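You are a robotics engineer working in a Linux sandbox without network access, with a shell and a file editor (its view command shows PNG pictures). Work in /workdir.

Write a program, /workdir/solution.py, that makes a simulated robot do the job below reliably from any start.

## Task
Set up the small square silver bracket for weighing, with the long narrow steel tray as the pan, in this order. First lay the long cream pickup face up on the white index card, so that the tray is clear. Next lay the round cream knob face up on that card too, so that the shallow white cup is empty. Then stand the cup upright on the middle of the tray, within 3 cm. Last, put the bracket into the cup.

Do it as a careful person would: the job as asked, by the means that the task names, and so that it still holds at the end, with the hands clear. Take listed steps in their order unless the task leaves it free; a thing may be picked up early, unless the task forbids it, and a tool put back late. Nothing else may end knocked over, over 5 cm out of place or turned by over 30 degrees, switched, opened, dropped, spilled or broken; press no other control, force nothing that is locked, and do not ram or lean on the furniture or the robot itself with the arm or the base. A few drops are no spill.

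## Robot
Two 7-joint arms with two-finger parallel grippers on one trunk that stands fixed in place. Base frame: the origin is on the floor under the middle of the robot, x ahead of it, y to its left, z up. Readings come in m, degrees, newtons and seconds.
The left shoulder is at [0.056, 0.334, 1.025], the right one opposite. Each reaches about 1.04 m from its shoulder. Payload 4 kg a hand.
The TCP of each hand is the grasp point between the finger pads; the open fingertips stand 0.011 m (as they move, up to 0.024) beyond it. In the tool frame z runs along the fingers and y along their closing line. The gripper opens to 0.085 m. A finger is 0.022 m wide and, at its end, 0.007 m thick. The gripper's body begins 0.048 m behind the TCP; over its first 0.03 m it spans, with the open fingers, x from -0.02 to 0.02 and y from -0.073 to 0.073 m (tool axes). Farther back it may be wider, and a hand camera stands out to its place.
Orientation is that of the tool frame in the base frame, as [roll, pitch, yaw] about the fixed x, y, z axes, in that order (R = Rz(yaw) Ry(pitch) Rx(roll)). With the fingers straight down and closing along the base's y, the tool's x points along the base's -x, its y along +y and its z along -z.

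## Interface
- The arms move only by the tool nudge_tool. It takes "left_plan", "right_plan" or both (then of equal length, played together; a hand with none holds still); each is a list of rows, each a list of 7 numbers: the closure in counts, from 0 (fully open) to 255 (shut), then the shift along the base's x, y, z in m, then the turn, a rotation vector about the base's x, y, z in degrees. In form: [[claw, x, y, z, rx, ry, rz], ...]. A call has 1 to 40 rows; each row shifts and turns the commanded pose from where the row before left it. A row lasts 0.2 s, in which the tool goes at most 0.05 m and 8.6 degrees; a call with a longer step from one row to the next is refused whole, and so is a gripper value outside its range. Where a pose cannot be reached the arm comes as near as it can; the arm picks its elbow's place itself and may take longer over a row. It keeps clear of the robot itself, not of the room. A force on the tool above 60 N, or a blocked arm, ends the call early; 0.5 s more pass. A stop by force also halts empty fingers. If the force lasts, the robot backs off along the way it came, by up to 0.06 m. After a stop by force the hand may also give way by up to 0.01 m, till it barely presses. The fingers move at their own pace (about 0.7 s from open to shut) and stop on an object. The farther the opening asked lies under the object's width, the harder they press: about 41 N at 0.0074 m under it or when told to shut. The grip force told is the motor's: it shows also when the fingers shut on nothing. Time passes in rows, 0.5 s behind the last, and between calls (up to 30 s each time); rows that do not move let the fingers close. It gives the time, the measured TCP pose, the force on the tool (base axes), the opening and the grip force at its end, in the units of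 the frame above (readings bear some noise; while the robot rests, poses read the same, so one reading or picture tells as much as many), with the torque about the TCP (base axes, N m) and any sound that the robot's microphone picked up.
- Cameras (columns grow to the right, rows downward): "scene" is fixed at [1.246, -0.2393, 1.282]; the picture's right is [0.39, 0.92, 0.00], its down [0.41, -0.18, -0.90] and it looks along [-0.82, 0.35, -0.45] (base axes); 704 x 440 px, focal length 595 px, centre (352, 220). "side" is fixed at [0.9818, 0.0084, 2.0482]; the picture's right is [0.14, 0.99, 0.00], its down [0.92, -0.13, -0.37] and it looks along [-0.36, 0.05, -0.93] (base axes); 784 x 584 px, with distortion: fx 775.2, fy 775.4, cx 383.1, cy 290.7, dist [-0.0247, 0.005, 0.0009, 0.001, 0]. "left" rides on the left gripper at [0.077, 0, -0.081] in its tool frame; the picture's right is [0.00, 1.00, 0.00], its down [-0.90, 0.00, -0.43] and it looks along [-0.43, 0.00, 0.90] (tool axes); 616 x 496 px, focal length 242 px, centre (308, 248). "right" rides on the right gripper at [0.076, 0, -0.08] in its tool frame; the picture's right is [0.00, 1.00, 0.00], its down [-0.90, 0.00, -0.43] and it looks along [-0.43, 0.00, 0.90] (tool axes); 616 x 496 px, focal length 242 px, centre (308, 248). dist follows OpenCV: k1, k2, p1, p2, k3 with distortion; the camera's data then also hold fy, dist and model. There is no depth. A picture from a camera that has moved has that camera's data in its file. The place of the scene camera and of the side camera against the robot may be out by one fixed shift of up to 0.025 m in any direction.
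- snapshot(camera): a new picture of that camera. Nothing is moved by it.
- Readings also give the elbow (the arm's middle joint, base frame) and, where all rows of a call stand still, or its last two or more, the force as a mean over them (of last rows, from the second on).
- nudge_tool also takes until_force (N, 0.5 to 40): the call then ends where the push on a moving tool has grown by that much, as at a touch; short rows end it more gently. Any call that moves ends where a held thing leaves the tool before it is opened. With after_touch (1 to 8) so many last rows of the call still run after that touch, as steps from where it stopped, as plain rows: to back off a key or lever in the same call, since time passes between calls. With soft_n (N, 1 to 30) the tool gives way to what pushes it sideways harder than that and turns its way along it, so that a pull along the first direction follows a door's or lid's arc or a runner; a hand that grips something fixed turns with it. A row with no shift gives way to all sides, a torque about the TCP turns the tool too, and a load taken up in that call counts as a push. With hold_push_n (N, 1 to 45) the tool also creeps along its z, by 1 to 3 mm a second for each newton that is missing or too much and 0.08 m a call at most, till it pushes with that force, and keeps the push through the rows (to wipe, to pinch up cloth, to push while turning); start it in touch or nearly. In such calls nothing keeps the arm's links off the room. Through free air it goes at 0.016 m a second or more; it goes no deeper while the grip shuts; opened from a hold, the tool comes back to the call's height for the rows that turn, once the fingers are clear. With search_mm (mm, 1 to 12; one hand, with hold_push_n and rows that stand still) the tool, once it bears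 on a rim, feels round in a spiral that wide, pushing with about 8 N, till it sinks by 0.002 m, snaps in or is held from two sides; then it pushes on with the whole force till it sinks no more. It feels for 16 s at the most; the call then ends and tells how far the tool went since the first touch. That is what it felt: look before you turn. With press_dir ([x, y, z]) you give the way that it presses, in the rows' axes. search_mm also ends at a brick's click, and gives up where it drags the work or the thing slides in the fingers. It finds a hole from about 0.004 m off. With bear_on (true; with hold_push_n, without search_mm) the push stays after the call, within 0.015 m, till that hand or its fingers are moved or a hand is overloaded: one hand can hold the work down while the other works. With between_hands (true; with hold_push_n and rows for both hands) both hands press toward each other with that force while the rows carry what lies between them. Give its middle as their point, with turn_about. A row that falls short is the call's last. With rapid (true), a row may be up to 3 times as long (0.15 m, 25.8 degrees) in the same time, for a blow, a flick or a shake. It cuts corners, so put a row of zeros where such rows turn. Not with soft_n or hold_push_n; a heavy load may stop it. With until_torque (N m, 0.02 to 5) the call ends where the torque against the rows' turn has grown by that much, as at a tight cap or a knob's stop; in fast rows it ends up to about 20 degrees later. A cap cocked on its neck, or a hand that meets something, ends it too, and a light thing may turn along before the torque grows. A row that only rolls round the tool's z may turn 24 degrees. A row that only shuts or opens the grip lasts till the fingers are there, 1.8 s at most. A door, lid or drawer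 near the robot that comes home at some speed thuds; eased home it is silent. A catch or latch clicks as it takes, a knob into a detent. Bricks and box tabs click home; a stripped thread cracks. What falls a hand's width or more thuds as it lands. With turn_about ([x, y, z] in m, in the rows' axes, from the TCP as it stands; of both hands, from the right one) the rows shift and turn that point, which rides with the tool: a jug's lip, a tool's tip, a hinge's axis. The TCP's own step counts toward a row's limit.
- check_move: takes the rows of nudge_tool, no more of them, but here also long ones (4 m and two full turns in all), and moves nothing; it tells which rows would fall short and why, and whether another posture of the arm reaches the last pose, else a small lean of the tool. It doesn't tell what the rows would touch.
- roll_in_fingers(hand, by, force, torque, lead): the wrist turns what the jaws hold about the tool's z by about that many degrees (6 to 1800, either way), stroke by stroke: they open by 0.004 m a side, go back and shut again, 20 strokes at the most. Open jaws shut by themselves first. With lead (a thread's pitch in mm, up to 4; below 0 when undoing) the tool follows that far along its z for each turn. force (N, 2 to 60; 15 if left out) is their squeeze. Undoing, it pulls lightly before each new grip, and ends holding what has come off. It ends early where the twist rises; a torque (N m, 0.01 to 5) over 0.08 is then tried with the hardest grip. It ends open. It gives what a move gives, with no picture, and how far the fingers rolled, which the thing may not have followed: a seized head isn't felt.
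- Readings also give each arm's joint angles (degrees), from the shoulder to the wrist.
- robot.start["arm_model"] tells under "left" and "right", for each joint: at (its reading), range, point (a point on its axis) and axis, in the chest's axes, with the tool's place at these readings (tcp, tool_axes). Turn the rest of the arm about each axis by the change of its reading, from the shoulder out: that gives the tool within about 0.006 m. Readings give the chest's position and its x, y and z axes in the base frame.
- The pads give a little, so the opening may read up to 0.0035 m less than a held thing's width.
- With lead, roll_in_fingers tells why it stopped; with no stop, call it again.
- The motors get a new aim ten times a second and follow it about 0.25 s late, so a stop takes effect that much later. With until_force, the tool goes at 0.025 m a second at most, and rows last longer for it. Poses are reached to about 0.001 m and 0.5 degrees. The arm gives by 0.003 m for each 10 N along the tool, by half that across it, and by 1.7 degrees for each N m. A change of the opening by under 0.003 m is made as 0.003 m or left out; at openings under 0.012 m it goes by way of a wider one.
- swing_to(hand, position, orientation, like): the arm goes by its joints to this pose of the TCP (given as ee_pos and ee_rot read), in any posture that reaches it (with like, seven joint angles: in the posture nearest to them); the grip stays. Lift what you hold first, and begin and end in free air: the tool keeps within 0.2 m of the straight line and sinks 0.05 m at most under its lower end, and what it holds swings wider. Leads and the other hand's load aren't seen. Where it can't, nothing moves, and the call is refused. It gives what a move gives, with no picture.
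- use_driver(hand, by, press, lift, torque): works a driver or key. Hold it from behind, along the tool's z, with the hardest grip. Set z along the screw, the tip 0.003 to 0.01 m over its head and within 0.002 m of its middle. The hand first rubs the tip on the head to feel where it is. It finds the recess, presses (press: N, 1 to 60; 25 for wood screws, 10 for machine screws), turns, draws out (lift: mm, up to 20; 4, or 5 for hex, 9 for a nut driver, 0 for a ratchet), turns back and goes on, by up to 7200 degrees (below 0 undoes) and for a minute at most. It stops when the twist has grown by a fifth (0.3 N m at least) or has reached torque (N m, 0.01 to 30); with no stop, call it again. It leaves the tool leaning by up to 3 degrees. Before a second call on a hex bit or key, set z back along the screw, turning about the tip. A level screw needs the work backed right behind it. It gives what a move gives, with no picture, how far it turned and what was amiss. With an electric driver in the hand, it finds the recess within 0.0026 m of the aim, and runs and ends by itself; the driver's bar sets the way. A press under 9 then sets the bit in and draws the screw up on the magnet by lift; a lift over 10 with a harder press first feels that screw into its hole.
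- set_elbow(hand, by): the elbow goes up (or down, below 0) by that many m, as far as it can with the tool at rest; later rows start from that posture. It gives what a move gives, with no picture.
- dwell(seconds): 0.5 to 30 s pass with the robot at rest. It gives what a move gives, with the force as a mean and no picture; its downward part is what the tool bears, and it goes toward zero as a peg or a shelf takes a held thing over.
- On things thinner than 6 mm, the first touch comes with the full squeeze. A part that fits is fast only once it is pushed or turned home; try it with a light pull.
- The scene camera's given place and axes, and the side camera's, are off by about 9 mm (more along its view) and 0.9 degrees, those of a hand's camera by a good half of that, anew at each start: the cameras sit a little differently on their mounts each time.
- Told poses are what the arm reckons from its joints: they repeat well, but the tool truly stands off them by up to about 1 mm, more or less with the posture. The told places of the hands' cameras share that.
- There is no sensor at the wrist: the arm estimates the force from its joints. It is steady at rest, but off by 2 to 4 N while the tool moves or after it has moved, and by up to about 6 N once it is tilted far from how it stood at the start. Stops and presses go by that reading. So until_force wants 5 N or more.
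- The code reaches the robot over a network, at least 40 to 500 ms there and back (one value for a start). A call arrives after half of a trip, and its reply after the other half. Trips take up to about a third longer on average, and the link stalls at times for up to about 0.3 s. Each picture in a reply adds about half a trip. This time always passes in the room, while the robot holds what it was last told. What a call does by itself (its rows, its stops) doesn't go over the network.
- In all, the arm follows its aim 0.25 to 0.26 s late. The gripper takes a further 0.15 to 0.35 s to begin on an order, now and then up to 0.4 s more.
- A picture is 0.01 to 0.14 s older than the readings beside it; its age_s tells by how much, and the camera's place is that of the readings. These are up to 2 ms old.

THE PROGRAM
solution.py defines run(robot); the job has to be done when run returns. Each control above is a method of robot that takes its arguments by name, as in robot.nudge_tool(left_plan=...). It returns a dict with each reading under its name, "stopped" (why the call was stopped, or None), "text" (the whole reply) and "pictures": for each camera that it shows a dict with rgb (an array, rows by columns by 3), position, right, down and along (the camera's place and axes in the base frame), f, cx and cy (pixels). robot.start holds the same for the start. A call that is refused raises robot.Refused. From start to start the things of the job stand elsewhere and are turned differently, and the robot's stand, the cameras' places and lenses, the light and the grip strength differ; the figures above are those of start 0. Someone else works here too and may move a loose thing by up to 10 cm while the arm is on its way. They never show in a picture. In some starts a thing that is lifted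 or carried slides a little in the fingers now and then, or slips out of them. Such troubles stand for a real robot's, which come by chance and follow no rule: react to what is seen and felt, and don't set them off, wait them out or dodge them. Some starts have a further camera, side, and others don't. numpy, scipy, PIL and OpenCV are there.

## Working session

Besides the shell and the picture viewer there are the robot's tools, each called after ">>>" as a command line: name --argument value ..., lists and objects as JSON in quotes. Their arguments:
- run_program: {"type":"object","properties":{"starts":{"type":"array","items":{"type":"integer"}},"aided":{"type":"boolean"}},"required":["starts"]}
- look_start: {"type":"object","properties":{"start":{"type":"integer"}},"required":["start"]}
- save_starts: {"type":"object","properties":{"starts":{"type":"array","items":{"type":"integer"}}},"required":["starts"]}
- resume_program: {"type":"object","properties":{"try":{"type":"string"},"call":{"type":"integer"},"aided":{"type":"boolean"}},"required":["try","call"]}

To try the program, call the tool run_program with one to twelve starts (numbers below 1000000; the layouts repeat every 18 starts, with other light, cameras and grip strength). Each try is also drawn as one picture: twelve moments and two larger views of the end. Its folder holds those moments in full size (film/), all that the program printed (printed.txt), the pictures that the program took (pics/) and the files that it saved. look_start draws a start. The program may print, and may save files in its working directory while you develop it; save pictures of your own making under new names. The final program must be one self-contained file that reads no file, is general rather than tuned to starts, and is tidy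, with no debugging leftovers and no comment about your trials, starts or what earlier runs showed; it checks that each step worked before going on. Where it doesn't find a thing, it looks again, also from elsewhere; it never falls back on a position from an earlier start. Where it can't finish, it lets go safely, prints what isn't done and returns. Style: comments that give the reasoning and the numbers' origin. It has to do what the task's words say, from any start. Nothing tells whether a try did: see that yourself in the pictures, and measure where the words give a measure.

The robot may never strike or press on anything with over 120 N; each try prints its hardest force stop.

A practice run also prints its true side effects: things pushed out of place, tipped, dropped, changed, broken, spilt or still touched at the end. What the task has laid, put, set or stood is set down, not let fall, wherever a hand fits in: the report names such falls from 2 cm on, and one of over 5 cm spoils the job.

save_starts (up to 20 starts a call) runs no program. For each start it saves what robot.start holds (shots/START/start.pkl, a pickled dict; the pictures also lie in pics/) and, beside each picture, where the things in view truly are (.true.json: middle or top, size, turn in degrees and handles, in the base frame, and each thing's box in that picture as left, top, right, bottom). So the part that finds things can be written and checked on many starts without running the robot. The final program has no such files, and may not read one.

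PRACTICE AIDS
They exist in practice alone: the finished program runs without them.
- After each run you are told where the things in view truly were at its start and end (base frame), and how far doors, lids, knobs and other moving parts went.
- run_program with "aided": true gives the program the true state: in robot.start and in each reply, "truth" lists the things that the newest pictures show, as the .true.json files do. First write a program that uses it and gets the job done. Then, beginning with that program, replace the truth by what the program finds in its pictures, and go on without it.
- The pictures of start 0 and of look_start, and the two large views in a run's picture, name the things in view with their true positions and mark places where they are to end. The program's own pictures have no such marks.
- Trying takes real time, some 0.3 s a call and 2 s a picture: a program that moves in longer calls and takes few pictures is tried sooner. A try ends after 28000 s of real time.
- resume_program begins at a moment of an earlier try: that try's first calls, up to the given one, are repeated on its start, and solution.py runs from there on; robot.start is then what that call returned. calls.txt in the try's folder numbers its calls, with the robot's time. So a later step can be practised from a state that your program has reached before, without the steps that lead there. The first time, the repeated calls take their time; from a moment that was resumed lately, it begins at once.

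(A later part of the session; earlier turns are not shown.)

View /workdir/pics/show.png

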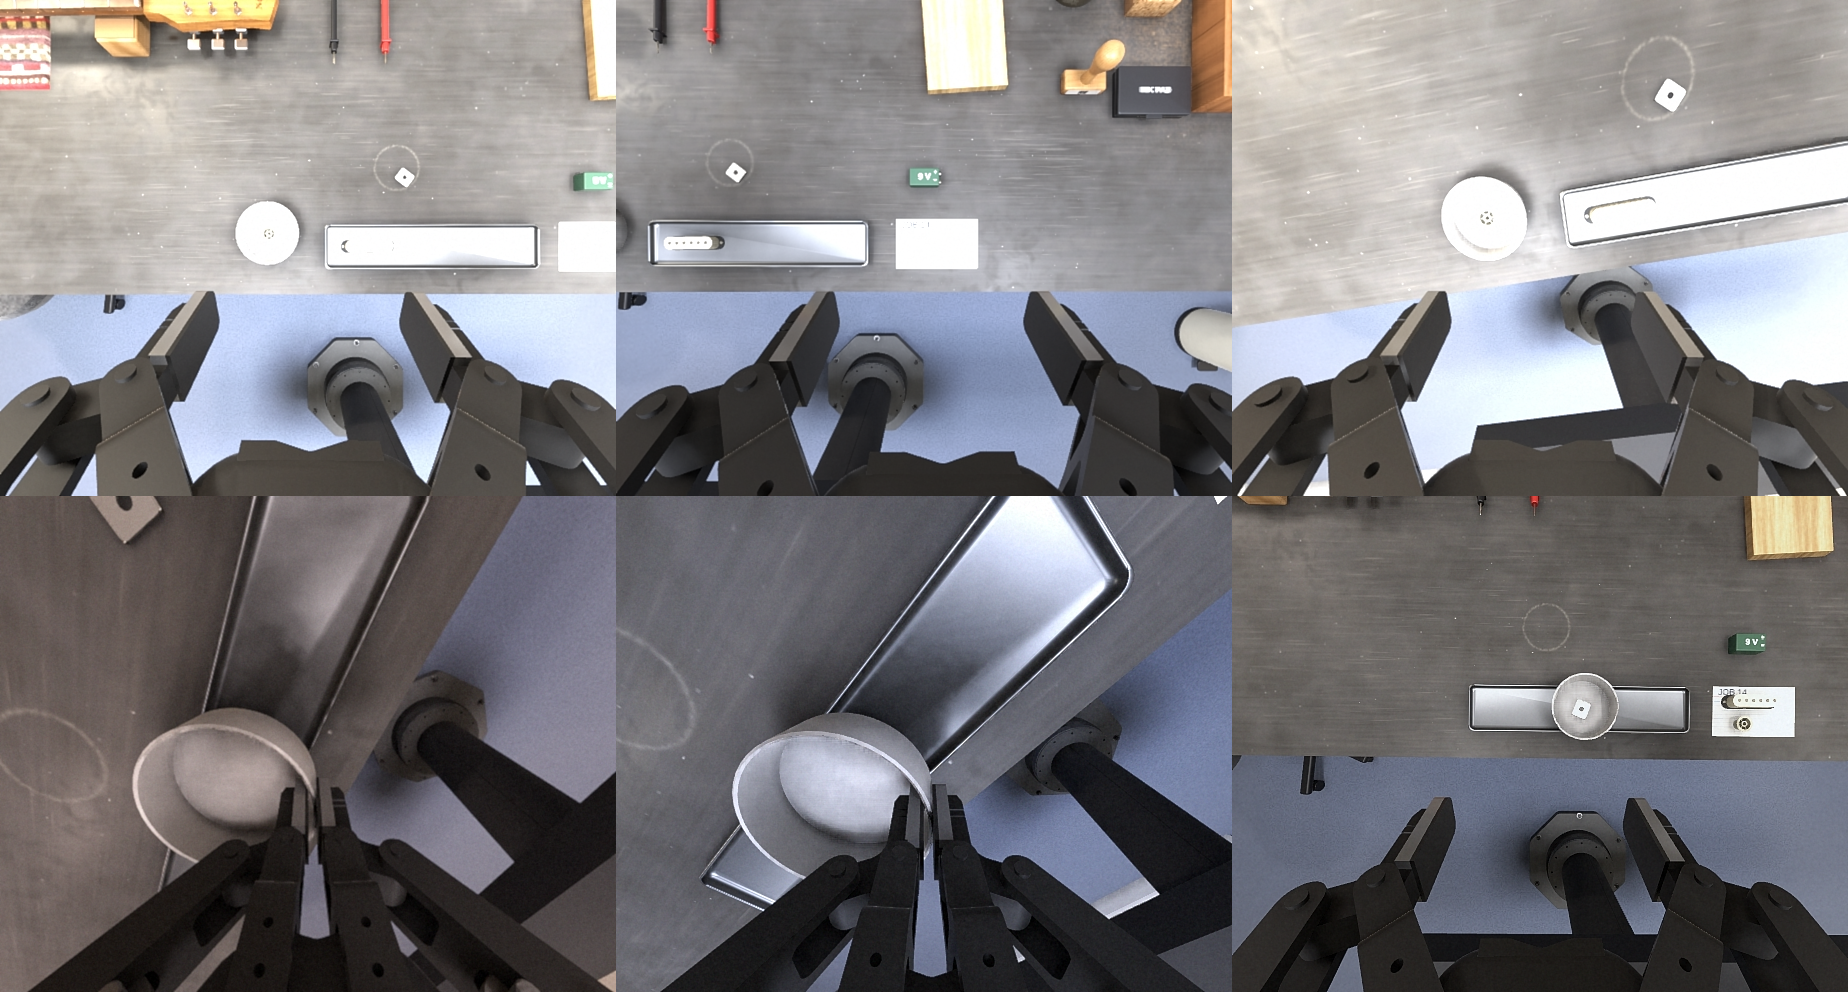

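```bash
cd /workdir && wc -l src/*.py dev/*.py && cat src/a_head.py src/b_view.py
```

```text
   70 src/a_head.py
  192 src/b_view.py
  198 src/c_find.py
  140 src/d_scene.py
  230 src/e_plan.py
   95 src/f_arms.py
  334 src/g_job.py
    4 dev/build.py
   31 dev/exlib.py
   10 dev/kin.py
   20 dev/off.py
    7 dev/summ.py
   13 dev/t_b.py
   13 dev/t_cal.py
   13 dev/t_find.py
   15 dev/t_plan.py
   38 dev/t_plan2.py
   30 dev/t_prof.py
    6 dev/t_show.py
    8 dev/t_v.py
   10 dev/tools_list.py
    8 dev/v.py
   75 dev/wrap.py
   21 dev/x_br.py
   22 dev/x_touch.py
 1603 total
"""Set up the bracket for weighing.

The pickup and then the knob go onto the index card, the emptied cup onto the
middle of the tray, and the bracket into the cup.

Everything is found with the two hand cameras, which are first calibrated
against the bench. Each thing is looked at again right before it is gripped,
and each step is checked in a picture; a step that does not hold is redone.

Lengths are in m and angles in degrees, in the robot's base frame.
"""
import copy
import itertools
import math
from dataclasses import dataclass, replace

import cv2
import numpy as np
from scipy.optimize import least_squares, minimize
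from scipy.spatial.transform import Rotation

HANDS = ("left", "right")
SIDE = {"left": 1, "right": -1}         # sign of y on each hand's side
UP = np.array([0.0, 0.0, 1.0])


class Trouble(Exception):
    """An attempt went wrong; the job goes on from a fresh look."""


def turn2(angle):
    c, s = math.cos(math.radians(angle)), math.sin(math.radians(angle))
    return np.array([[c, -s], [s, c]])


def wrap(angle, period=360.0):
    return (angle + period / 2) % period - period / 2


def at_height(xy, z):
    xy = np.asarray(xy, float)
    return np.concatenate([xy, np.broadcast_to(np.asarray(z, float)[..., None],
                                               xy.shape[:-1] + (1,))], axis=-1)


# ------------------------------------------------------------------ the gripper

FINGER_HALF_WIDTH = 0.011
WIDEST = 0.0852


def tip_reach(opening):
    """How far the fingertips stand beyond the TCP: 11 mm when open and 24 mm at
    the most. They swing on an arc of 57 mm, measured by touching a bench."""
    return math.sqrt(0.057 ** 2 - (opening / 2 - 0.006) ** 2) - 0.0331


def claw_counts(opening):
    """The closure for an opening; each count takes 0.337 mm off it."""
    return int(np.clip(round((WIDEST - opening) / 0.000337), 0, 255))


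def tool_axes(heading, lean):
    """Tool axes (as columns) with a level closing line. The camera's side of
    the hand faces `heading`, and the fingers lean that way from straight down,
    which raises the camera and brings the wrist back toward the shoulder."""
    turn = Rotation.from_euler("yz", [-lean, heading], degrees=True)
    return turn.as_matrix() * [1.0, -1.0, -1.0]


# ------------------------------------------------------------------ pictures

class View:
    """A hand camera's picture, with the place that it was taken from."""

    def __init__(self, hand, picture, tcp, axes, opening):
        self.hand, self.tcp, self.axes, self.opening = hand, tcp, axes, opening
        self.rgb = np.ascontiguousarray(picture["rgb"])
        self.grey = cv2.cvtColor(self.rgb, cv2.COLOR_RGB2GRAY).astype(np.float32)
        self.f = picture["f"]
        # OpenCV counts from the first pixel's middle, the camera from its corner.
        self.centre = np.array([picture["cx"], picture["cy"]]) - 0.5
        self.told_eye = np.array(picture["position"], float)
        self.told_frame = np.array([picture[k] for k in ("right", "down", "along")], float).T
        self.correct(np.zeros(6))

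    def placed(self, mount):
        """The camera's place and axes, given its mount's error: a shift and a
        turn (radians), both in the camera's own axes."""
        return (self.told_eye + self.told_frame @ mount[:3],
                self.told_frame @ cv2.Rodrigues(np.array(mount[3:]))[0])

    def correct(self, mount):
        self.eye, self.frame = self.placed(mount)
        self.open_sight = np.ones(self.grey.shape, np.uint8)    # 0 where the sight is blocked
        self._hide_gripper()

    def pixels(self, points):
        local = (points - self.eye) @ self.frame
        return self.centre + self.f * local[..., :2] / np.maximum(local[..., 2:], 1e-3)

    def _hide(self, corners):
        outline = np.clip(self.pixels(corners), -5000, 5000).astype(np.int32)
        cv2.fillConvexPoly(self.open_sight, cv2.convexHull(outline), 0)

    def _hide_gripper(self):
        tip, gap = tip_reach(self.opening), self.opening / 2
        # Cross-sections (z, inner y, outer y, half width) from a fingertip back
        # to the gripper's body, 1 to 2 mm larger than the parts.
        cuts = [(tip + 0.002, gap - 0.001, gap + 0.010, 0.012),
                (tip - 0.018, gap - 0.001, gap + 0.016, 0.013),
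                (tip - 0.040, gap - 0.002, gap + 0.030, 0.018),
                (-0.050, 0.0, 0.075, 0.022), (-0.075, 0.0, 0.075, 0.040)]
        for sign, pair in itertools.product((1, -1), zip(cuts, cuts[1:])):
            corners = np.array([(x, sign * y, z) for z, inner, outer, half in pair
                                for y in (inner, outer) for x in (half, -half)])
            self._hide(self.tcp + corners @ self.axes.T)

    def behind(self, things):
        """A copy in which all that these things cover counts as out of sight."""
        view = copy.copy(self)
        view.open_sight = self.open_sight.copy()
        for thing in things:
            view._hide(thing.hull(0.003))
        return view

    def from_above(self, grid, z, image=None):
        """The picture redrawn on a level grid at height z, and where it is valid."""
        uv = self.pixels(at_height(grid.points, z)).astype(np.float32)
        image = self.grey if image is None else image
        return (cv2.remap(image, uv, None, cv2.INTER_LINEAR, borderMode=cv2.BORDER_REPLICATE),
                cv2.remap(self.open_sight, uv, None, cv2.INTER_NEAREST) > 0)


class Grid:
    """A level raster around a point; rows run along x and columns along y."""

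    def __init__(self, middle, half_size, cell):
        self.cell = cell
        half = np.ceil(np.broadcast_to(half_size, 2) / cell).astype(int)
        self.origin = np.asarray(middle, float) - half * cell
        self.shape = tuple(2 * half + 1)
        self.points = self.place(np.moveaxis(np.indices(self.shape), 0, -1))

    def place(self, index):
        return self.origin + np.asarray(index) * self.cell


def blur(image, sigma):
    return cv2.GaussianBlur(image, (0, 0), sigma)


def shrink(mask, cells):
    return cv2.erode(mask.astype(np.uint8), np.ones((2 * cells + 1,) * 2, np.uint8),
                     borderValue=0) > 0


# ------------------------------------------------------------------ calibration

# The stretch in front of the robot that the hands can see and, in part, reach.
BENCH_MIDDLE, BENCH_HALF_SIZE = (0.72, 0.0), (0.32, 0.62)


def texture(view, grid, z):
    """Fine detail of the plane at height z, whatever the exposure."""
    image, valid = view.from_above(grid, z)
    image = np.log(image + 20)
    return blur(image, 1.0) - blur(image, 4.0), valid


def rough_bench_height(views):
    """The height at which the redrawn pictures agree best. The cells are as
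    coarse as the cameras' errors, so that those do not matter yet."""
    grid = Grid(BENCH_MIDDLE, BENCH_HALF_SIZE, 0.006)

    def agreement(z):
        layers = np.array([np.clip(detail, -0.1, 0.1) * shrink(valid, 3)
                           for detail, valid in (texture(v, grid, z) for v in views)])
        return (layers.sum(0) ** 2).sum() / (layers ** 2).sum()

    # The bench lies somewhere under the fingertips of the lowest view.
    lowest = min(v.tcp[2] for v in views)
    return max(np.arange(lowest - 0.45, lowest - 0.04, 0.008), key=agreement)


def matched_spots(views, z, cell, search):
    """Spots of the bench seen in two views: (first, second, ray, ray) for each
    pair of views, with the rays in the cameras' axes."""
    grid, patch = Grid(BENCH_MIDDLE, BENCH_HALF_SIZE, cell), 8
    layers = [texture(v, grid, z) for v in views]
    usable = [shrink(valid, patch + search) for _, valid in layers]
    pairs = []
    for i, first in enumerate(views):
        corners = cv2.goodFeaturesToTrack(layers[i][0], 150, 1e-4, 12, blockSize=7,
                                          mask=usable[i].astype(np.uint8))
        corners = [] if corners is None else corners[:, 0, ::-1].astype(int)
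        for j in range(i + 1, len(views)):
            found = []
            for r, c in corners:
                if not usable[j][r, c]:
                    continue
                wide = patch + search
                fit = cv2.matchTemplate(
                    layers[j][0][r - wide:r + wide + 1, c - wide:c + wide + 1],
                    layers[i][0][r - patch:r + patch + 1, c - patch:c + patch + 1],
                    cv2.TM_CCOEFF_NORMED)
                a, b = np.unravel_index(fit.argmax(), fit.shape)
                if fit[a, b] > 0.6 and 0 < a < 2 * search and 0 < b < 2 * search:
                    found.append([(r, c), (r - search + a + summit(fit[a - 1:a + 2, b]),
                                           c - search + b + summit(fit[a, b - 1:b + 2]))])
            if found:
                spots = at_height(grid.place(found), z)
                pairs.append((first, views[j], (spots[:, 0] - first.eye) @ first.frame,
                              (spots[:, 1] - views[j].eye) @ views[j].frame))
    return pairs


def summit(three):
    """Offset of the top of the parabola through three samples."""
    return 0.5 * (three[2] - three[0]) / max(2 * three[1] - three[0] - three[2], 1e-9)


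def calibrate(views, bench=None):
    """Each hand camera's mount error and, unless it is given, the bench's height:
    the values with which rays to one spot from different poses meet on one level
    plane. Returns them with the number of spots that agree to 1 mm."""
    guess = np.zeros(12) if bench else np.append(np.zeros(12), rough_bench_height(views))
    # The mounts are known to about 5 mm and 0.5 degrees.
    spread = np.tile([0.005] * 3 + [math.radians(0.5)] * 3, 2)

    def mounts(values):
        return dict(zip(HANDS, values[:12].reshape(2, 6)))

    def height(values):
        return bench or values[12]

    def gaps(values, pairs):
        placed = {view: view.placed(mounts(values)[view.hand]) for view in views}

        def landing(view, rays):
            eye, frame = placed[view]
            rays = rays @ frame.T
            return eye[:2] + rays[:, :2] * (height(values) - eye[2]) / rays[:, 2:]

        return np.concatenate([landing(a, ray_a) - landing(b, ray_b)
                               for a, b, ray_a, ray_b in pairs])

    # Coarse to fine. The Cauchy loss sheds spots that lie above the bench or
    # have been moved between two pictures.
    for cell, search, scatter in ((0.003, 10, 0.003), (0.0015, 4, 0.001), (0.0012, 3, 0.0004)):
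        pairs = matched_spots(views, height(guess), cell, search)
        if not pairs:
            return mounts(guess), height(guess), 0
        guess = least_squares(
            lambda values: np.append(gaps(values, pairs) / scatter, 0.5 * values[:12] / spread),
            guess, loss="cauchy", x_scale=0.005, max_nfev=40).x
        for view in views:
            view.correct(mounts(guess)[view.hand])
    agreeing = int((np.linalg.norm(gaps(guess, pairs), axis=1) < 0.001).sum())
    return mounts(guess), height(guess), agreeing
```

```bash
cd /workdir && cat src/c_find.py
```

```text
# ------------------------------------------------------------------ the things

# Measured sizes. Each thing's own x runs along its longer side.
CARD_HALF = np.array([0.0635, 0.038])
TRAY_HALF, TRAY_HEIGHT, TRAY_FLOOR, TRAY_WALL = np.array([0.165, 0.035]), 0.012, 0.004, 0.006
CUP_RADIUS, CUP_HEIGHT, CUP_FLOOR, CUP_WALL = 0.0455, 0.030, 0.004, 0.003
PICKUP_HALF, COVER_HALF, PICKUP_HEIGHT = np.array([0.042, 0.0105]), np.array([0.035, 0.009]), 0.015
KNOB_RADIUS, KNOB_HEIGHT = 0.012, 0.012
BRACKET_HALF, BRACKET_HEIGHT = np.array([0.012, 0.0107]), 0.0035

# Half size and corner radius of each footprint, and the thing's height.
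SHAPES = {"card": (CARD_HALF, 0.0, 0.0), "tray": (TRAY_HALF, 0.005, TRAY_HEIGHT),
          "cup": (CUP_RADIUS, CUP_RADIUS, CUP_HEIGHT),
          "pickup": (PICKUP_HALF, PICKUP_HALF[1], PICKUP_HEIGHT),
          "knob": (KNOB_RADIUS, KNOB_RADIUS, KNOB_HEIGHT),
          "bracket": (BRACKET_HALF, 0.0, BRACKET_HEIGHT)}
ROUND = ("cup", "knob")


@dataclass(frozen=True, eq=False)
class Thing:
    kind: str
    xy: np.ndarray
    yaw: float
    base: float             # height of its underside
    score: float = 0.0      # how well its outline fits the pictures, up to 1
    seen: float = 0.0       # the share of its outline that was in sight

    @property
    def top(self):
        return self.base + SHAPES[self.kind][2]

    def local(self, xy):
        return (np.asarray(xy) - self.xy) @ turn2(self.yaw)

    def world(self, xy):
        return self.xy + np.asarray(xy) @ turn2(self.yaw).T

    def outside(self, xy):
        """How far points lie outside its footprint; below 0 within it."""
        half, corner, _ = SHAPES[self.kind]
        over = np.abs(self.local(xy)) - half + corner
        return np.linalg.norm(np.maximum(over, 0), axis=-1) + np.minimum(over.max(-1), 0) - corner

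    def off_solid(self, xy):
        """Like outside(), but of a vessel only the wall is in the way."""
        distance = self.outside(xy)
        wall = {"tray": TRAY_WALL, "cup": CUP_WALL}.get(self.kind)
        return distance if wall is None else np.maximum(distance, -distance - wall)

    def rim(self, margin=0.0):
        """Points around its footprint's corners."""
        half, corner, _ = SHAPES[self.kind]
        angles = np.radians(np.arange(7.5, 360, 15))
        ways = np.column_stack([np.cos(angles), np.sin(angles)])
        return self.world(np.sign(ways) * (half - corner) + ways * (corner + margin))

    def hull(self, margin=0.0):
        return np.vstack([at_height(self.rim(margin), z) for z in (self.base, self.top)])


def weighted(points, normals, z, weight):
    """Rows of x, y, z and the outward normal times the point's weight. The
    weight is above 0 where the inside of the edge is the brighter side."""
    return np.column_stack([at_height(points, z), normals * weight / len(points)])


def arc(radius, z, weight, middle=(0.0, 0.0), start=0.0, end=360.0):
    count = max(8, int(radius * math.radians(end - start) / 0.002))
    angles = np.radians(start + (np.arange(count) + 0.5) * (end - start) / count)
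    normals = np.column_stack([np.cos(angles), np.sin(angles)])
    return weighted(middle + radius * normals, normals, z, weight)


def mirrored(edge):
    """An edge and its twin half a turn away, sharing its weight."""
    return np.vstack([edge, edge * [-1, -1, 1, -1, -1]]) * [1, 1, 1, 0.5, 0.5]


def sides(half, z, weight, corner=0.0, ends=False):
    """The two long sides of a rectangle, or its two ends, short of the corners."""
    along, across = half[::-1] if ends else half
    run = np.linspace(corner - along, along - corner, max(6, int(along / 0.001)))
    points = np.column_stack([run, np.full(len(run), across)])
    normals = np.tile([0.0, 1.0], (len(run), 1))
    order = slice(None, None, -1 if ends else 1)
    return mirrored(weighted(points[:, order], normals[:, order], z, weight))


def outline(*edges):
    edges = np.vstack(edges)
    edges[:, 3:] /= np.linalg.norm(edges[:, 3:], axis=1).sum()
    return edges


# The ends of long things weigh more than their length would give them, or any
# straight edge would pass for them.
OUTLINES = {
    "card": outline(sides(CARD_HALF, 0, 1), sides(CARD_HALF, 0, 1, ends=True)),
    # The rolled rim shines as a line 3 mm wide, and the floor is lighter than the wall.
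    "tray": outline(*[sides(TRAY_HALF - inset, z, weight * share, 0.008, ends)
                      for inset, z, weight in ((0, TRAY_HEIGHT, 1), (0.003, TRAY_HEIGHT, -0.6),
                                               (TRAY_WALL, TRAY_FLOOR, 0.7))
                      for ends, share in ((False, 1), (True, 0.6))]),
    "cup": outline(arc(CUP_RADIUS + 0.0004, CUP_HEIGHT, 1),
                   arc(CUP_RADIUS - CUP_WALL, CUP_HEIGHT, -0.7)),
    # A light cover with six poles, 10.4 mm apart, on a black plate with two ears.
    "pickup": outline(
        sides(COVER_HALF, PICKUP_HEIGHT, 1, corner=COVER_HALF[1]),
        mirrored(arc(0.0093, PICKUP_HEIGHT, 1, (0.026, 0), -90, 90)),
        *[arc(0.0024, PICKUP_HEIGHT, -0.08, (0.0104 * (k - 2.5), 0)) for k in range(6)],
        mirrored(arc(0.0105, 0.001, -0.7, (0.032, 0), -80, 80))),
    # The knob's face as it lies in the cup: skirt, dark hollow, socket and bore.
    "knob": outline(arc(KNOB_RADIUS, KNOB_HEIGHT, 0.5), arc(0.0084, KNOB_HEIGHT, -1),
                    arc(0.0048, KNOB_HEIGHT, 0.5), arc(0.002, KNOB_HEIGHT, -0.3)),
    "bracket": outline(sides(BRACKET_HALF, BRACKET_HEIGHT, 1, 0.002),
                       sides(BRACKET_HALF, BRACKET_HEIGHT, 1, 0.002, ends=True),
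                       arc(0.003, BRACKET_HEIGHT, -1)),
}


def edge_field(views, grid, z):
    """Which way it gets darker on the plane at height z, as vectors up to 1
    long, and where that is known. It is averaged over the views, the near ones
    counting more, so that glare in one view and things at other heights fade."""
    total, weights = np.zeros(grid.shape + (2,), np.float32), np.zeros(grid.shape, np.float32)
    for view in views:
        image, valid = view.from_above(grid, z)
        if not valid.any():
            continue
        image = blur(np.log(image + 20), max(0.5, 0.0005 / grid.cell))
        slope = -np.dstack(np.gradient(image, grid.cell))
        # An edge counts half at 4 % a millimetre, well over the bench's grain.
        slope /= np.linalg.norm(slope, axis=2, keepdims=True) + 40
        weight = valid / (((grid.points - view.eye[:2]) ** 2).sum(2) + (view.eye[2] - z) ** 2)
        total += slope * weight[..., None]
        weights += weight
    return total / np.maximum(weights, 1e-6)[..., None], weights > 0


def candidates(kind, views, base, middle, half_size):
    """The three best (xy, yaw) of an outline, tried at every cell and turn."""
    edges = OUTLINES[kind]
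    radius = np.linalg.norm(edges[:, :2], axis=1).max()
    cell = 0.002 if radius > 0.05 else 0.0015
    pad = int(radius / cell) + 2
    grid = Grid(middle, np.add(half_size, pad * cell), cell)
    fields = {z: edge_field(views, grid, base + z)[0] for z in np.unique(edges[:, 2])}
    # Between two turns that are tried, the outline's far end moves by two cells.
    yaws = [0.0] if kind in ROUND else np.arange(0, 180, math.degrees(2 * cell / radius))
    best, best_yaw = -1.0, 0.0
    for yaw in yaws:
        score = 0.0
        for z, field in fields.items():
            level = edges[edges[:, 2] == z]
            cells = np.rint(level[:, :2] @ turn2(yaw).T / cell).astype(int) + pad
            kernel = np.zeros((2 * pad + 1, 2 * pad + 1, 2), np.float32)
            np.add.at(kernel, tuple(cells.T), level[:, 3:] @ turn2(yaw).T)
            score = score + cv2.matchTemplate(field, kernel, cv2.TM_CCORR)
        best_yaw, best = np.where(score > best, yaw, best_yaw), np.maximum(score, best)
    found = []
    for _ in range(3):
        r, c = np.unravel_index(best.argmax(), best.shape)
        found.append((grid.place((r + pad, c + pad)), float(best_yaw[r, c])))
        best[max(r - 3, 0):r + 4, max(c - 3, 0):c + 4] = -1
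    return found


def fitted(kind, views, base, xy, yaw):
    """The outline settled onto the pictures' edges from a pose near the right one."""
    edges = OUTLINES[kind]
    radius = np.linalg.norm(edges[:, :2], axis=1).max()
    grid = Grid(xy, np.abs(edges[:, :2] @ turn2(yaw).T).max(0) + 0.012, 0.0005)
    levels = [(edges[edges[:, 2] == z], np.dstack(edge_field(views, grid, base + z)))
              for z in np.unique(edges[:, 2])]

    def pose(step):     # each of the three steps moves the outline by about a millimetre
        turned = 0.0 if kind in ROUND else math.degrees(0.001 * step[2] / radius)
        return xy + 0.001 * step[:2], yaw + turned

    def fit(step):
        (place, angle), score, seen = pose(step), 0.0, 0.0
        for level, field in levels:
            cells = (place + level[:, :2] @ turn2(angle).T - grid.origin) / grid.cell
            samples = cv2.remap(field, cells[None, :, ::-1].astype(np.float32), None,
                                cv2.INTER_LINEAR)[0]
            score += (samples[:, :2] * (level[:, 3:] @ turn2(angle).T)).sum()
            seen += samples[:, 2] @ np.linalg.norm(level[:, 3:], axis=1)
        return score, seen

    step = minimize(lambda step: -fit(step)[0], np.zeros(3), method="Nelder-Mead",
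                    options={"initial_simplex": np.vstack([np.zeros(3), np.eye(3)]),
                             "xatol": 0.05, "fatol": 1e-3}).x
    score, seen = fit(step)
    # What is hidden does not count against a fit, as long as most is in sight.
    return Thing(kind, *pose(step), base, score / max(seen, 0.6), seen)
```

```bash
cd /workdir && cat src/d_scene.py
```

```text
# ------------------------------------------------------------------ the scene

# A fit counts from here on. The things themselves score 0.55 to 0.9 in clear
# views; each limit lies above what other edges on the bench give that outline.
ENOUGH = {"card": 0.58, "tray": 0.55, "cup": 0.42, "pickup": 0.43, "knob": 0.45, "bracket": 0.6}
CLUTTER_HEIGHT = 0.02       # allowed for small things that are not part of the job
MOVED = 0.11                # someone else may move a thing by up to 10 cm


class Scene:
    """Where the things were last seen, and where the bench is bare."""

    def __init__(self, bench):
        self.bench = bench
        self.things = {}
        self.missing = set(SHAPES)      # those that the last search did not find
        self.grid = Grid(BENCH_MIDDLE, BENCH_HALF_SIZE, 0.003)
        self.bare = self.off_clutter = np.zeros(self.grid.shape)

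    def rests(self, kind):
        """What a thing may rest on other than the bench, uppermost first, each
        with the height of the thing's underside there."""
        # The cup is wider than the tray, so it stands on the tray's rim.
        floors = {"card": {}, "tray": {}, "cup": {"tray": TRAY_HEIGHT}}.get(
            kind, {"cup": CUP_FLOOR, "tray": TRAY_FLOOR})
        return [(self.things[name], self.things[name].base + floor)
                for name, floor in floors.items() if name in self.things]

    def base_at(self, kind, xy):
        return next((base for vessel, base in self.rests(kind) if vessel.outside(xy) < 0),
                    self.bench)

    def fits(self, kind, views, middle, half_size):
        """The best few fits in an area, on the bench and in the vessels."""
        areas = [(self.bench, middle, half_size)]
        for vessel, base in self.rests(kind):
            low = np.maximum(vessel.rim().min(0), np.subtract(middle, half_size))
            high = np.minimum(vessel.rim().max(0), np.add(middle, half_size))
            if np.all(low < high):
                areas.append((base, (low + high) / 2, (high - low) / 2))
        return [fitted(kind, views, self.base_at(kind, xy), xy, yaw)
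                for area in areas for xy, yaw in candidates(kind, views, *area)]

    def find(self, kind, views, anywhere=False):
        """The thing as the views show it, or None. It is sought where it was last
        seen, then as far as it may have been moved, or else anywhere."""
        known, fits = self.things.get(kind), []
        if kind in ("card", "tray"):
            covers = [self.things[name] for name in ("cup", "pickup") if name in self.things]
            views = [view.behind(covers) for view in views]
        if known:
            stayed = max(self.fits(kind, views, known.xy, 0.006), key=lambda fit: fit.score)
            if stayed.score > ENOUGH[kind] + 0.1:
                return stayed
            # Glare may wash out part of an outline. Where it was expected, less will do.
            fits.append(replace(stayed, score=stayed.score / 0.75))
        area = (BENCH_MIDDLE, BENCH_HALF_SIZE) if anywhere else (known.xy, MOVED)
        best = max(fits + self.fits(kind, views, *area), key=lambda fit: fit.score)
        return best if best.score >= ENOUGH[kind] else None

    def search(self, kinds, views):
        """Find these things anew, vessels before what may lie in them."""
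        for kind in [kind for kind in SHAPES if kind in kinds]:
            thing = self.find(kind, views, anywhere=True)
            if thing:
                self.things[kind] = thing
                self.missing.discard(kind)
            else:
                self.missing.add(kind)

    def survey(self, views):
        self.search(SHAPES, views)
        self._map_clutter(views)

    def _map_clutter(self, views):
        """Bare bench is what has no strong edge and the bench's own colour."""
        plain, count = np.zeros(self.grid.shape), np.zeros(self.grid.shape)
        row = self.things["tray"].xy[0] if "tray" in self.things else BENCH_MIDDLE[0]
        for view in views:
            image, valid = view.from_above(self.grid, self.bench, blur(view.rgb, 1.0))
            image = np.log(image.astype(np.float32) + 20)
            light = image.mean(2)
            # Most of what is seen beyond the tray is bench, and none of it floor.
            sample = valid & (self.grid.points[..., 0] > row)
            if not sample.any():
                continue
            tint = image - light[..., None]
            plain += (valid & (np.hypot(*np.gradient(light)) < 0.08)
                      & (np.abs(light - np.median(light[sample])) < 0.55)
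                      & (np.linalg.norm(tint - np.median(tint[sample], 0), axis=2) < 0.09))
            count += valid
        plain = plain > count / 2

        def distance_within(mask):
            return cv2.distanceTransform(mask.astype(np.uint8), cv2.DIST_L2, 5) * self.grid.cell

        # Specks and stains are thinner than three cells.
        plain = cv2.morphologyEx(plain.astype(np.uint8), cv2.MORPH_CLOSE, np.ones((3, 3))) > 0
        self.bare = distance_within(np.pad(plain[1:-1, 1:-1], 1))
        for thing in self.things.values():
            # A thing is smeared over the plane by about its height.
            plain |= thing.outside(self.grid.points) < 0.008 + thing.top - self.bench
        self.off_clutter = distance_within(plain | (count == 0))

    def lookup(self, layer, xy):
        cells = np.rint((xy - self.grid.origin) / self.grid.cell).astype(int)
        cells = np.clip(cells, 0, np.array(self.grid.shape) - 1)
        return layer[cells[..., 0], cells[..., 1]]

    def others(self, kind):
        """The job's things that may be in this one's way."""
        return [thing for thing in self.things.values() if thing.kind not in (kind, "card")]

    def clearance(self, points, kind):
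        """The room that points have to the job's other things and to clutter. Heights
        are known three times as well as places, so room above counts threefold."""
        xy, z = points[..., :2], points[..., 2]
        room = np.full(z.shape, 0.05)
        for thing in self.others(kind):
            room = np.minimum(room, np.maximum(thing.off_solid(xy), 3 * (z - thing.top)))
        above = z - self.bench - CLUTTER_HEIGHT
        return room, np.maximum(self.lookup(self.off_clutter, xy), 3 * above)

    def ground(self, xy, kind, margin):
        """The height of whatever else lies within `margin` of each point."""
        top = self.bench + CLUTTER_HEIGHT * (self.lookup(self.off_clutter, xy) < margin)
        for thing in self.others(kind):
            top = np.maximum(top, np.where(thing.outside(xy) < margin, thing.top, self.bench))
        return top

    def bare_spots(self, kind):
        """Places 3 cm apart with bare bench well around the thing."""
        points = self.grid.points[::10, ::10].reshape(-1, 2)
        room = np.min([self.lookup(self.bare, points)]
                      + [thing.outside(points) for thing in self.things.values()
                         if thing.kind != kind], axis=0)
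        needed = np.max(SHAPES[kind][0]) + (0.013 if kind == "pickup" else 0.028)
        return [Spot(xy, self.bench) for xy in points[room > needed]]
```

```bash
cd /workdir && cat src/e_plan.py src/f_arms.py
```

```text
# ------------------------------------------------------------------ planning

HOVER = 0.075       # back along the fingers from a grip, to look with open fingers
GAP = 0.008         # between each pad and the thing, before a grip and after it


@dataclass(frozen=True, eq=False)
class Pose:
    tcp: np.ndarray
    heading: float
    lean: float

    @property
    def axes(self):
        return tool_axes(self.heading, self.lean)

    def back(self, distance):
        return replace(self, tcp=self.tcp - distance * self.axes[:, 2])

    def up(self, height):
        return replace(self, tcp=self.tcp + height * UP)

    def rows_to(self, goal, step):
        """How many rows it takes to a goal, at `step` and 7 degrees a row."""
        turn = math.hypot(goal.heading - self.heading, goal.lean - self.lean)
        return math.ceil(max(np.linalg.norm(goal.tcp - self.tcp) / step, turn / 7, 1))

    def line_to(self, goal, rows):
        # Headings are not wrapped, so the wrist never turns through its end stop.
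        return [Pose(*values) for values in zip(
            *(np.linspace(a, b, rows + 1)[1:] for a, b in (
                (self.tcp, goal.tcp), (self.heading, goal.heading), (self.lean, goal.lean))))]


def turned(offsets, headings):
    """Points (..., 3) turned about z by each heading: (headings, ..., 3)."""
    turns = Rotation.from_euler("z", np.reshape(headings, (-1, 1)), degrees=True).as_matrix()
    return np.einsum("nij,...j->n...i", turns, offsets)


class Reach:
    """What an arm can reach, from its model: the wrist has to lie within the
    length of upper arm and forearm from the shoulder."""

    def __init__(self, start, hand):
        model = start["arm_model"][hand]
        shoulder, elbow, wrist = np.array(model["point"])[[1, 3, 5]]
        self.shoulder = start["chest position"] + shoulder @ np.array(start["chest axes"])
        self.length = np.linalg.norm(elbow - shoulder) + np.linalg.norm(wrist - elbow)
        self.hand_length = np.linalg.norm(model["tcp"] - wrist)

    def bearing(self, xy):
        way = np.asarray(xy)[..., :2] - self.shoulder[:2]
        return np.degrees(np.arctan2(way[..., 1], way[..., 0]))

    def spare(self, tcps, headings, lean):
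        """Length left in the arm, keeping 15 mm so that the elbow stays bent."""
        wrists = tcps - turned(self.hand_length * tool_axes(0, lean)[:, 2], headings)
        return self.length - 0.015 - np.linalg.norm(wrists - self.shoulder, axis=-1)


@dataclass(frozen=True, eq=False)
class Grip:
    """A way to hold a thing. The lean stays the same from picking up to setting
    down, so the thing stays level."""
    kind: str
    lean: float
    width: float            # between the pads
    toe: float              # the fingertips' lowest corner above the thing's underside
    contact: float          # the height at which the pads bear on it
    yaw: float = 0.0        # the thing's yaw less the heading
    ahead: float = 0.0      # the thing's middle in front of the pads
    aside: float = 0.0      # and to the left of them
    gap: float = GAP
    cost: float = 0.0

    @property
    def opening(self):
        return min(self.width + 2 * self.gap, WIDEST)

    @property
    def tcp(self):
        """The TCP from the middle of the thing's underside, at heading 0."""
        sin, cos = math.sin(math.radians(self.lean)), math.cos(math.radians(self.lean))
        # At the height of contact the leaning pad spans from `rear` to `front`
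        # of its lowest corner; the thing's middle goes halfway between.
        depth = self.contact - self.toe
        rear = -depth * sin / cos
        front = min(depth * cos / max(sin, 1e-6), (2 * FINGER_HALF_WIDTH - depth * sin) / cos)
        corner = np.array([-(rear + front) / 2 - self.ahead, -self.aside, self.toe])
        return corner - tool_axes(0, self.lean) @ [-FINGER_HALF_WIDTH, 0, tip_reach(self.width)]

    def pose(self, xy, base, heading):
        return Pose(at_height(xy, base) + turned(self.tcp, heading)[0], heading, self.lean)

    def fingers(self):
        """Points on the opened fingers and the gripper's body, from the same origin
        as `tcp`. A finger is 7 mm thick at its end and twice that from 20 mm up."""
        tip, inner = tip_reach(self.width), self.opening / 2
        points = [(x * FINGER_HALF_WIDTH, sign * (inner + part * thick), tip - up)
                  for up, thick in ((0, 0.007), (0.01, 0.007), (0.02, 0.015), (0.04, 0.025))
                  for x in (-1, 0, 1) for sign in (1, -1) for part in (0, 0.5, 1)]
        points += [(x, y, -0.048) for x in (-0.02, 0.02) for y in np.linspace(-0.073, 0.073, 9)]
        return self.tcp + np.array(points) @ tool_axes(0, self.lean).T


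def grips(kind):
    """The ways to hold a thing, cheapest first: upright fingers, deep grips and
    wide gaps cost least."""
    if kind == "pickup":
        # Across the cover: low down, or from above the tray's rim where that is in the
        # way. Failing that, by the cover's round ends, over the ears.
        above_rim = TRAY_HEIGHT - TRAY_FLOOR + 0.0012
        ways = [dict(width=2 * half, toe=toe, contact=(toe + PICKUP_HEIGHT) / 2, yaw=yaw, cost=cost)
                for half, toe, yaw, cost in ((COVER_HALF[1], 0.004, 0, 0.0),
                                             (COVER_HALF[1], above_rim, 0, 1.5),
                                             (COVER_HALF[0], 0.005, 90, 3.0))]
    elif kind == "knob":
        # By the skirt, which is its widest part and on top.
        ways = [dict(width=2 * KNOB_RADIUS, toe=toe, contact=KNOB_HEIGHT - 0.001, gap=gap,
                     ahead=ahead, cost=(gap < GAP) + 200 * abs(ahead) + 200 * (toe - 0.003))
                for gap in (GAP, 0.004) for ahead in (0, -0.005, 0.005) for toe in (0.003, 0.009)]
    elif kind == "cup":
        # It is wider than the gripper opens, so by its wall, which is curved and
        # keeps the flat pads 5 mm apart.
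        ways = [dict(width=0.005, toe=0.011, contact=0.022,
                     aside=sign * (CUP_RADIUS - CUP_WALL / 2)) for sign in (1, -1)]
    else:
        # Across either pair of edges. Fingertips that drag on the bench lever the
        # hand up and over the bracket, so they keep 1 mm off it. In a tight place
        # the jaws may come askew; they turn it square as they close.
        ways = [dict(width=2 * half, toe=0.0011, contact=0.0023, yaw=yaw + askew, ahead=ahead,
                     gap=gap + 0.0002 * abs(askew),
                     cost=(gap < GAP) + 150 * abs(ahead) + abs(askew) / 10)
                for half, yaw in ((BRACKET_HALF[1], 0), (BRACKET_HALF[0], 90))
                for askew in (0, -20, 20) for ahead in (0, -0.007, 0.007) for gap in (GAP, 0.004)]
    most = {"pickup": 40, "knob": 35, "cup": 35, "bracket": 45}[kind]
    return sorted((Grip(kind, lean, **{**way, "cost": way.get("cost", 0.0) + (lean / 20) ** 2})
                   for way in ways for lean in range(0, most + 1, 5)), key=lambda grip: grip.cost)


@dataclass(frozen=True, eq=False)
class Spot:
    """A place for a thing; with no yaw it may be turned any way."""
    xy: np.ndarray
    base: float
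    yaw: float = None
    cost: float = 0.0


@dataclass(frozen=True, eq=False)
class Plan:
    hand: str
    grip: Grip
    pick_heading: float
    spot: Spot
    place_heading: float
    cost: float


class Planner:
    def __init__(self, scene, reach):
        self.scene, self.reach = scene, reach

    def stance(self, hand, grip, spots):
        """The cheapest (cost, spot, heading) for a hand to be at one of the spots
        with this grip. The cost is infinite where it can't."""
        reach, options = self.reach[hand], []
        for spot in spots:
            # The last joint turns 175 degrees either way from the arm's bearing.
            bearing = float(reach.bearing(spot.xy))
            swings = (np.arange(-120, 121, 15) if spot.yaw is None else
                      wrap(spot.yaw - grip.yaw + np.array([0, 180]) - bearing))
            options += [(spot, bearing + swing, spot.cost + (swing / 150) ** 2)
                        for swing in swings if abs(swing) <= 135]
        if not options:
            return math.inf, None, None
        origins = np.array([at_height(spot.xy, spot.base) for spot, _, _ in options])
        headings, cost = (np.array([option[k] for option in options]) for k in (1, 2))
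        tcps = origins + turned(grip.tcp, headings)
        hovers = tcps - turned(HOVER * tool_axes(0, grip.lean)[:, 2], headings)
        spare = np.min([reach.spare(at, headings, grip.lean)
                        for at in (tcps, tcps + 0.05 * UP, hovers)], axis=0)
        room, clutter = (values.min(1) for values in self.scene.clearance(
            origins[:, None] + turned(grip.fingers(), headings), grip.kind))
        # Places are known to about 2 mm; with less room than that the fingers may land on
        # something. Clutter is mapped more roughly, so it is only shunned.
        cost = (cost + np.clip(1 - spare / 0.02, 0, 1) + np.clip(1 - room / 0.008, 0, 1)
                + 10 * (room < 0.002) + 2 * np.clip(1 - clutter / 0.008, 0, 1))
        cost[spare < 0] = math.inf
        best = int(cost.argmin())
        return cost[best], options[best][0], options[best][1]

    def direct(self, thing, spots):
        """The best way for one hand to take a thing to one of the spots, if any."""
        here = [Spot(thing.xy, thing.base, None if thing.kind in ROUND else thing.yaw)]
        best = None
        for grip, hand in itertools.product(grips(thing.kind), HANDS):
            if best and grip.cost >= best.cost:
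                break
            pick_cost, _, pick_heading = self.stance(hand, grip, here)
            if grip.cost + pick_cost < (best.cost if best else math.inf):
                place_cost, spot, place_heading = self.stance(hand, grip, spots)
                cost = grip.cost + pick_cost + place_cost
                if cost < (best.cost if best else math.inf):
                    best = Plan(hand, grip, pick_heading, spot, place_heading, cost)
        return best

    def best(self, thing, spots):
        """The next move toward the spots, and whether it ends there. Where no
        hand reaches both places well, the thing goes by way of the bare bench."""
        plan = self.direct(thing, spots)
        best, final = plan, True
        second_grip_cost = 3.0
        total = plan.cost if plan else math.inf
        if total > second_grip_cost + 1:
            def farther_shoulder(spot):
                return max(np.linalg.norm(spot.xy - r.shoulder[:2]) for r in self.reach.values())

            for stop in sorted(self.scene.bare_spots(thing.kind), key=farther_shoulder)[:6]:
                first = self.direct(thing, [stop])
                if first is None or np.linalg.norm(stop.xy - thing.xy) < 0.05:
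                    continue
                second = self.direct(replace(thing, xy=stop.xy, base=stop.base,
                                             yaw=first.place_heading + first.grip.yaw), spots)
                if second and first.cost + second.cost + second_grip_cost < total:
                    best, final, total = first, False, first.cost + second.cost + second_grip_cost
        return best, final


# ------------------------------------------------------------------ the arms

TOUCH = 6.0     # N; the force estimate wanders by up to 4 N while the tool moves


class Arms:
    """Moves the hands by poses and takes their pictures."""

    def __init__(self, robot):
        self.robot, self.readings = robot, robot.start
        self.claw = dict.fromkeys(HANDS, 0)
        self.mount = dict.fromkeys(HANDS, np.zeros(6))

    def axes(self, hand):
        return Rotation.from_euler("xyz", self.readings[f"{hand}_ee_rot"], degrees=True).as_matrix()

    def pose(self, hand):
        axes = self.axes(hand)
        return Pose(np.array(self.readings[f"{hand}_ee_pos"]),
                    math.degrees(math.atan2(axes[0, 1], -axes[1, 1])),
                    math.degrees(math.atan2(axes[2, 0], -axes[2, 2])))

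    def opening(self, hand):
        return self.readings[f"{hand}_opening"]

    def view(self, hand):
        picture = self.robot.snapshot(camera=hand)["pictures"][hand]
        view = View(hand, picture, self.pose(hand).tcp, self.axes(hand), self.opening(hand))
        view.correct(self.mount[hand])
        return view

    def swing(self, hand, pose):
        """Go to a pose by the joints, into the posture with the elbow up and the
        wrist's joints mid-range, from which every heading that is used is in reach."""
        self.readings = self.robot.swing_to(
            hand=hand, position=pose.tcp.tolist(), like=[0, 20, 0, 90, 0, 50, 0],
            orientation=Rotation.from_matrix(pose.axes).as_euler("xyz", degrees=True).tolist())

    def _rows(self, hand, path):
        tcp, axes, rows = self.pose(hand).tcp, self.axes(hand), []
        for pose in path:
            turn = Rotation.from_matrix(pose.axes @ axes.T).as_rotvec(degrees=True)
            rows.append([self.claw[hand], *(pose.tcp - tcp).tolist(), *turn.tolist()])
            tcp, axes = pose.tcp, pose.axes
        return rows

    def follow(self, paths, **guard):
        """Take hands along their paths, a pose a row. Returns why they stopped
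        early, or None."""
        rows = {f"{hand}_plan": self._rows(hand, path) for hand, path in paths.items()}
        for first in range(0, max(map(len, rows.values())), 40):    # 40 rows a call
            self.readings = self.robot.nudge_tool(
                **{name: plan[first:first + 40] for name, plan in rows.items()}, **guard)
            if self.readings["stopped"]:
                return self.readings["stopped"]
        return None

    def lines(self, goals, step):
        """Straight paths of equal length to the hands' goals."""
        rows = max(self.pose(hand).rows_to(goal, step) for hand, goal in goals.items())
        return {hand: self.pose(hand).line_to(goal, rows) for hand, goal in goals.items()}

    def go_along(self, paths):
        """A move through free air, which has to arrive."""
        stopped = self.follow(paths)
        if stopped:
            raise Trouble(stopped)
        for hand, path in paths.items():
            if np.linalg.norm(self.pose(hand).tcp - path[-1].tcp) > 0.008:
                raise Trouble(f"the {hand} hand fell short of its pose")

    def go(self, goals, step=0.035):
        self.go_along(self.lines(goals, step))

    def shift(self, hand, goal, step=0.012):
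        """A short move, as far as it gets."""
        self.follow(self.lines({hand: goal}, step))

    def settle(self, hand, goal):
        """A move whose height has to be right to 0.3 mm; one try leaves up to 1 mm."""
        for _ in range(3):
            if abs(self.pose(hand).tcp[2] - goal.tcp[2]) > 0.0003:
                self.shift(hand, goal)

    def feel(self, hand, goal):
        """Creep to a pose; True if a touch ends it sooner. At 1.5 mm a row the
        stop's delay adds about 6 N, and the hand then eases off till it just rests."""
        return bool(self.follow(self.lines({hand: goal}, 0.0015), until_force=TOUCH))

    def fingers(self, hand, opening):
        self.claw[hand] = claw_counts(opening)
        self.readings = self.robot.nudge_tool(
            **{f"{hand}_plan": [[self.claw[hand], 0, 0, 0, 0, 0, 0]] * 3})
```

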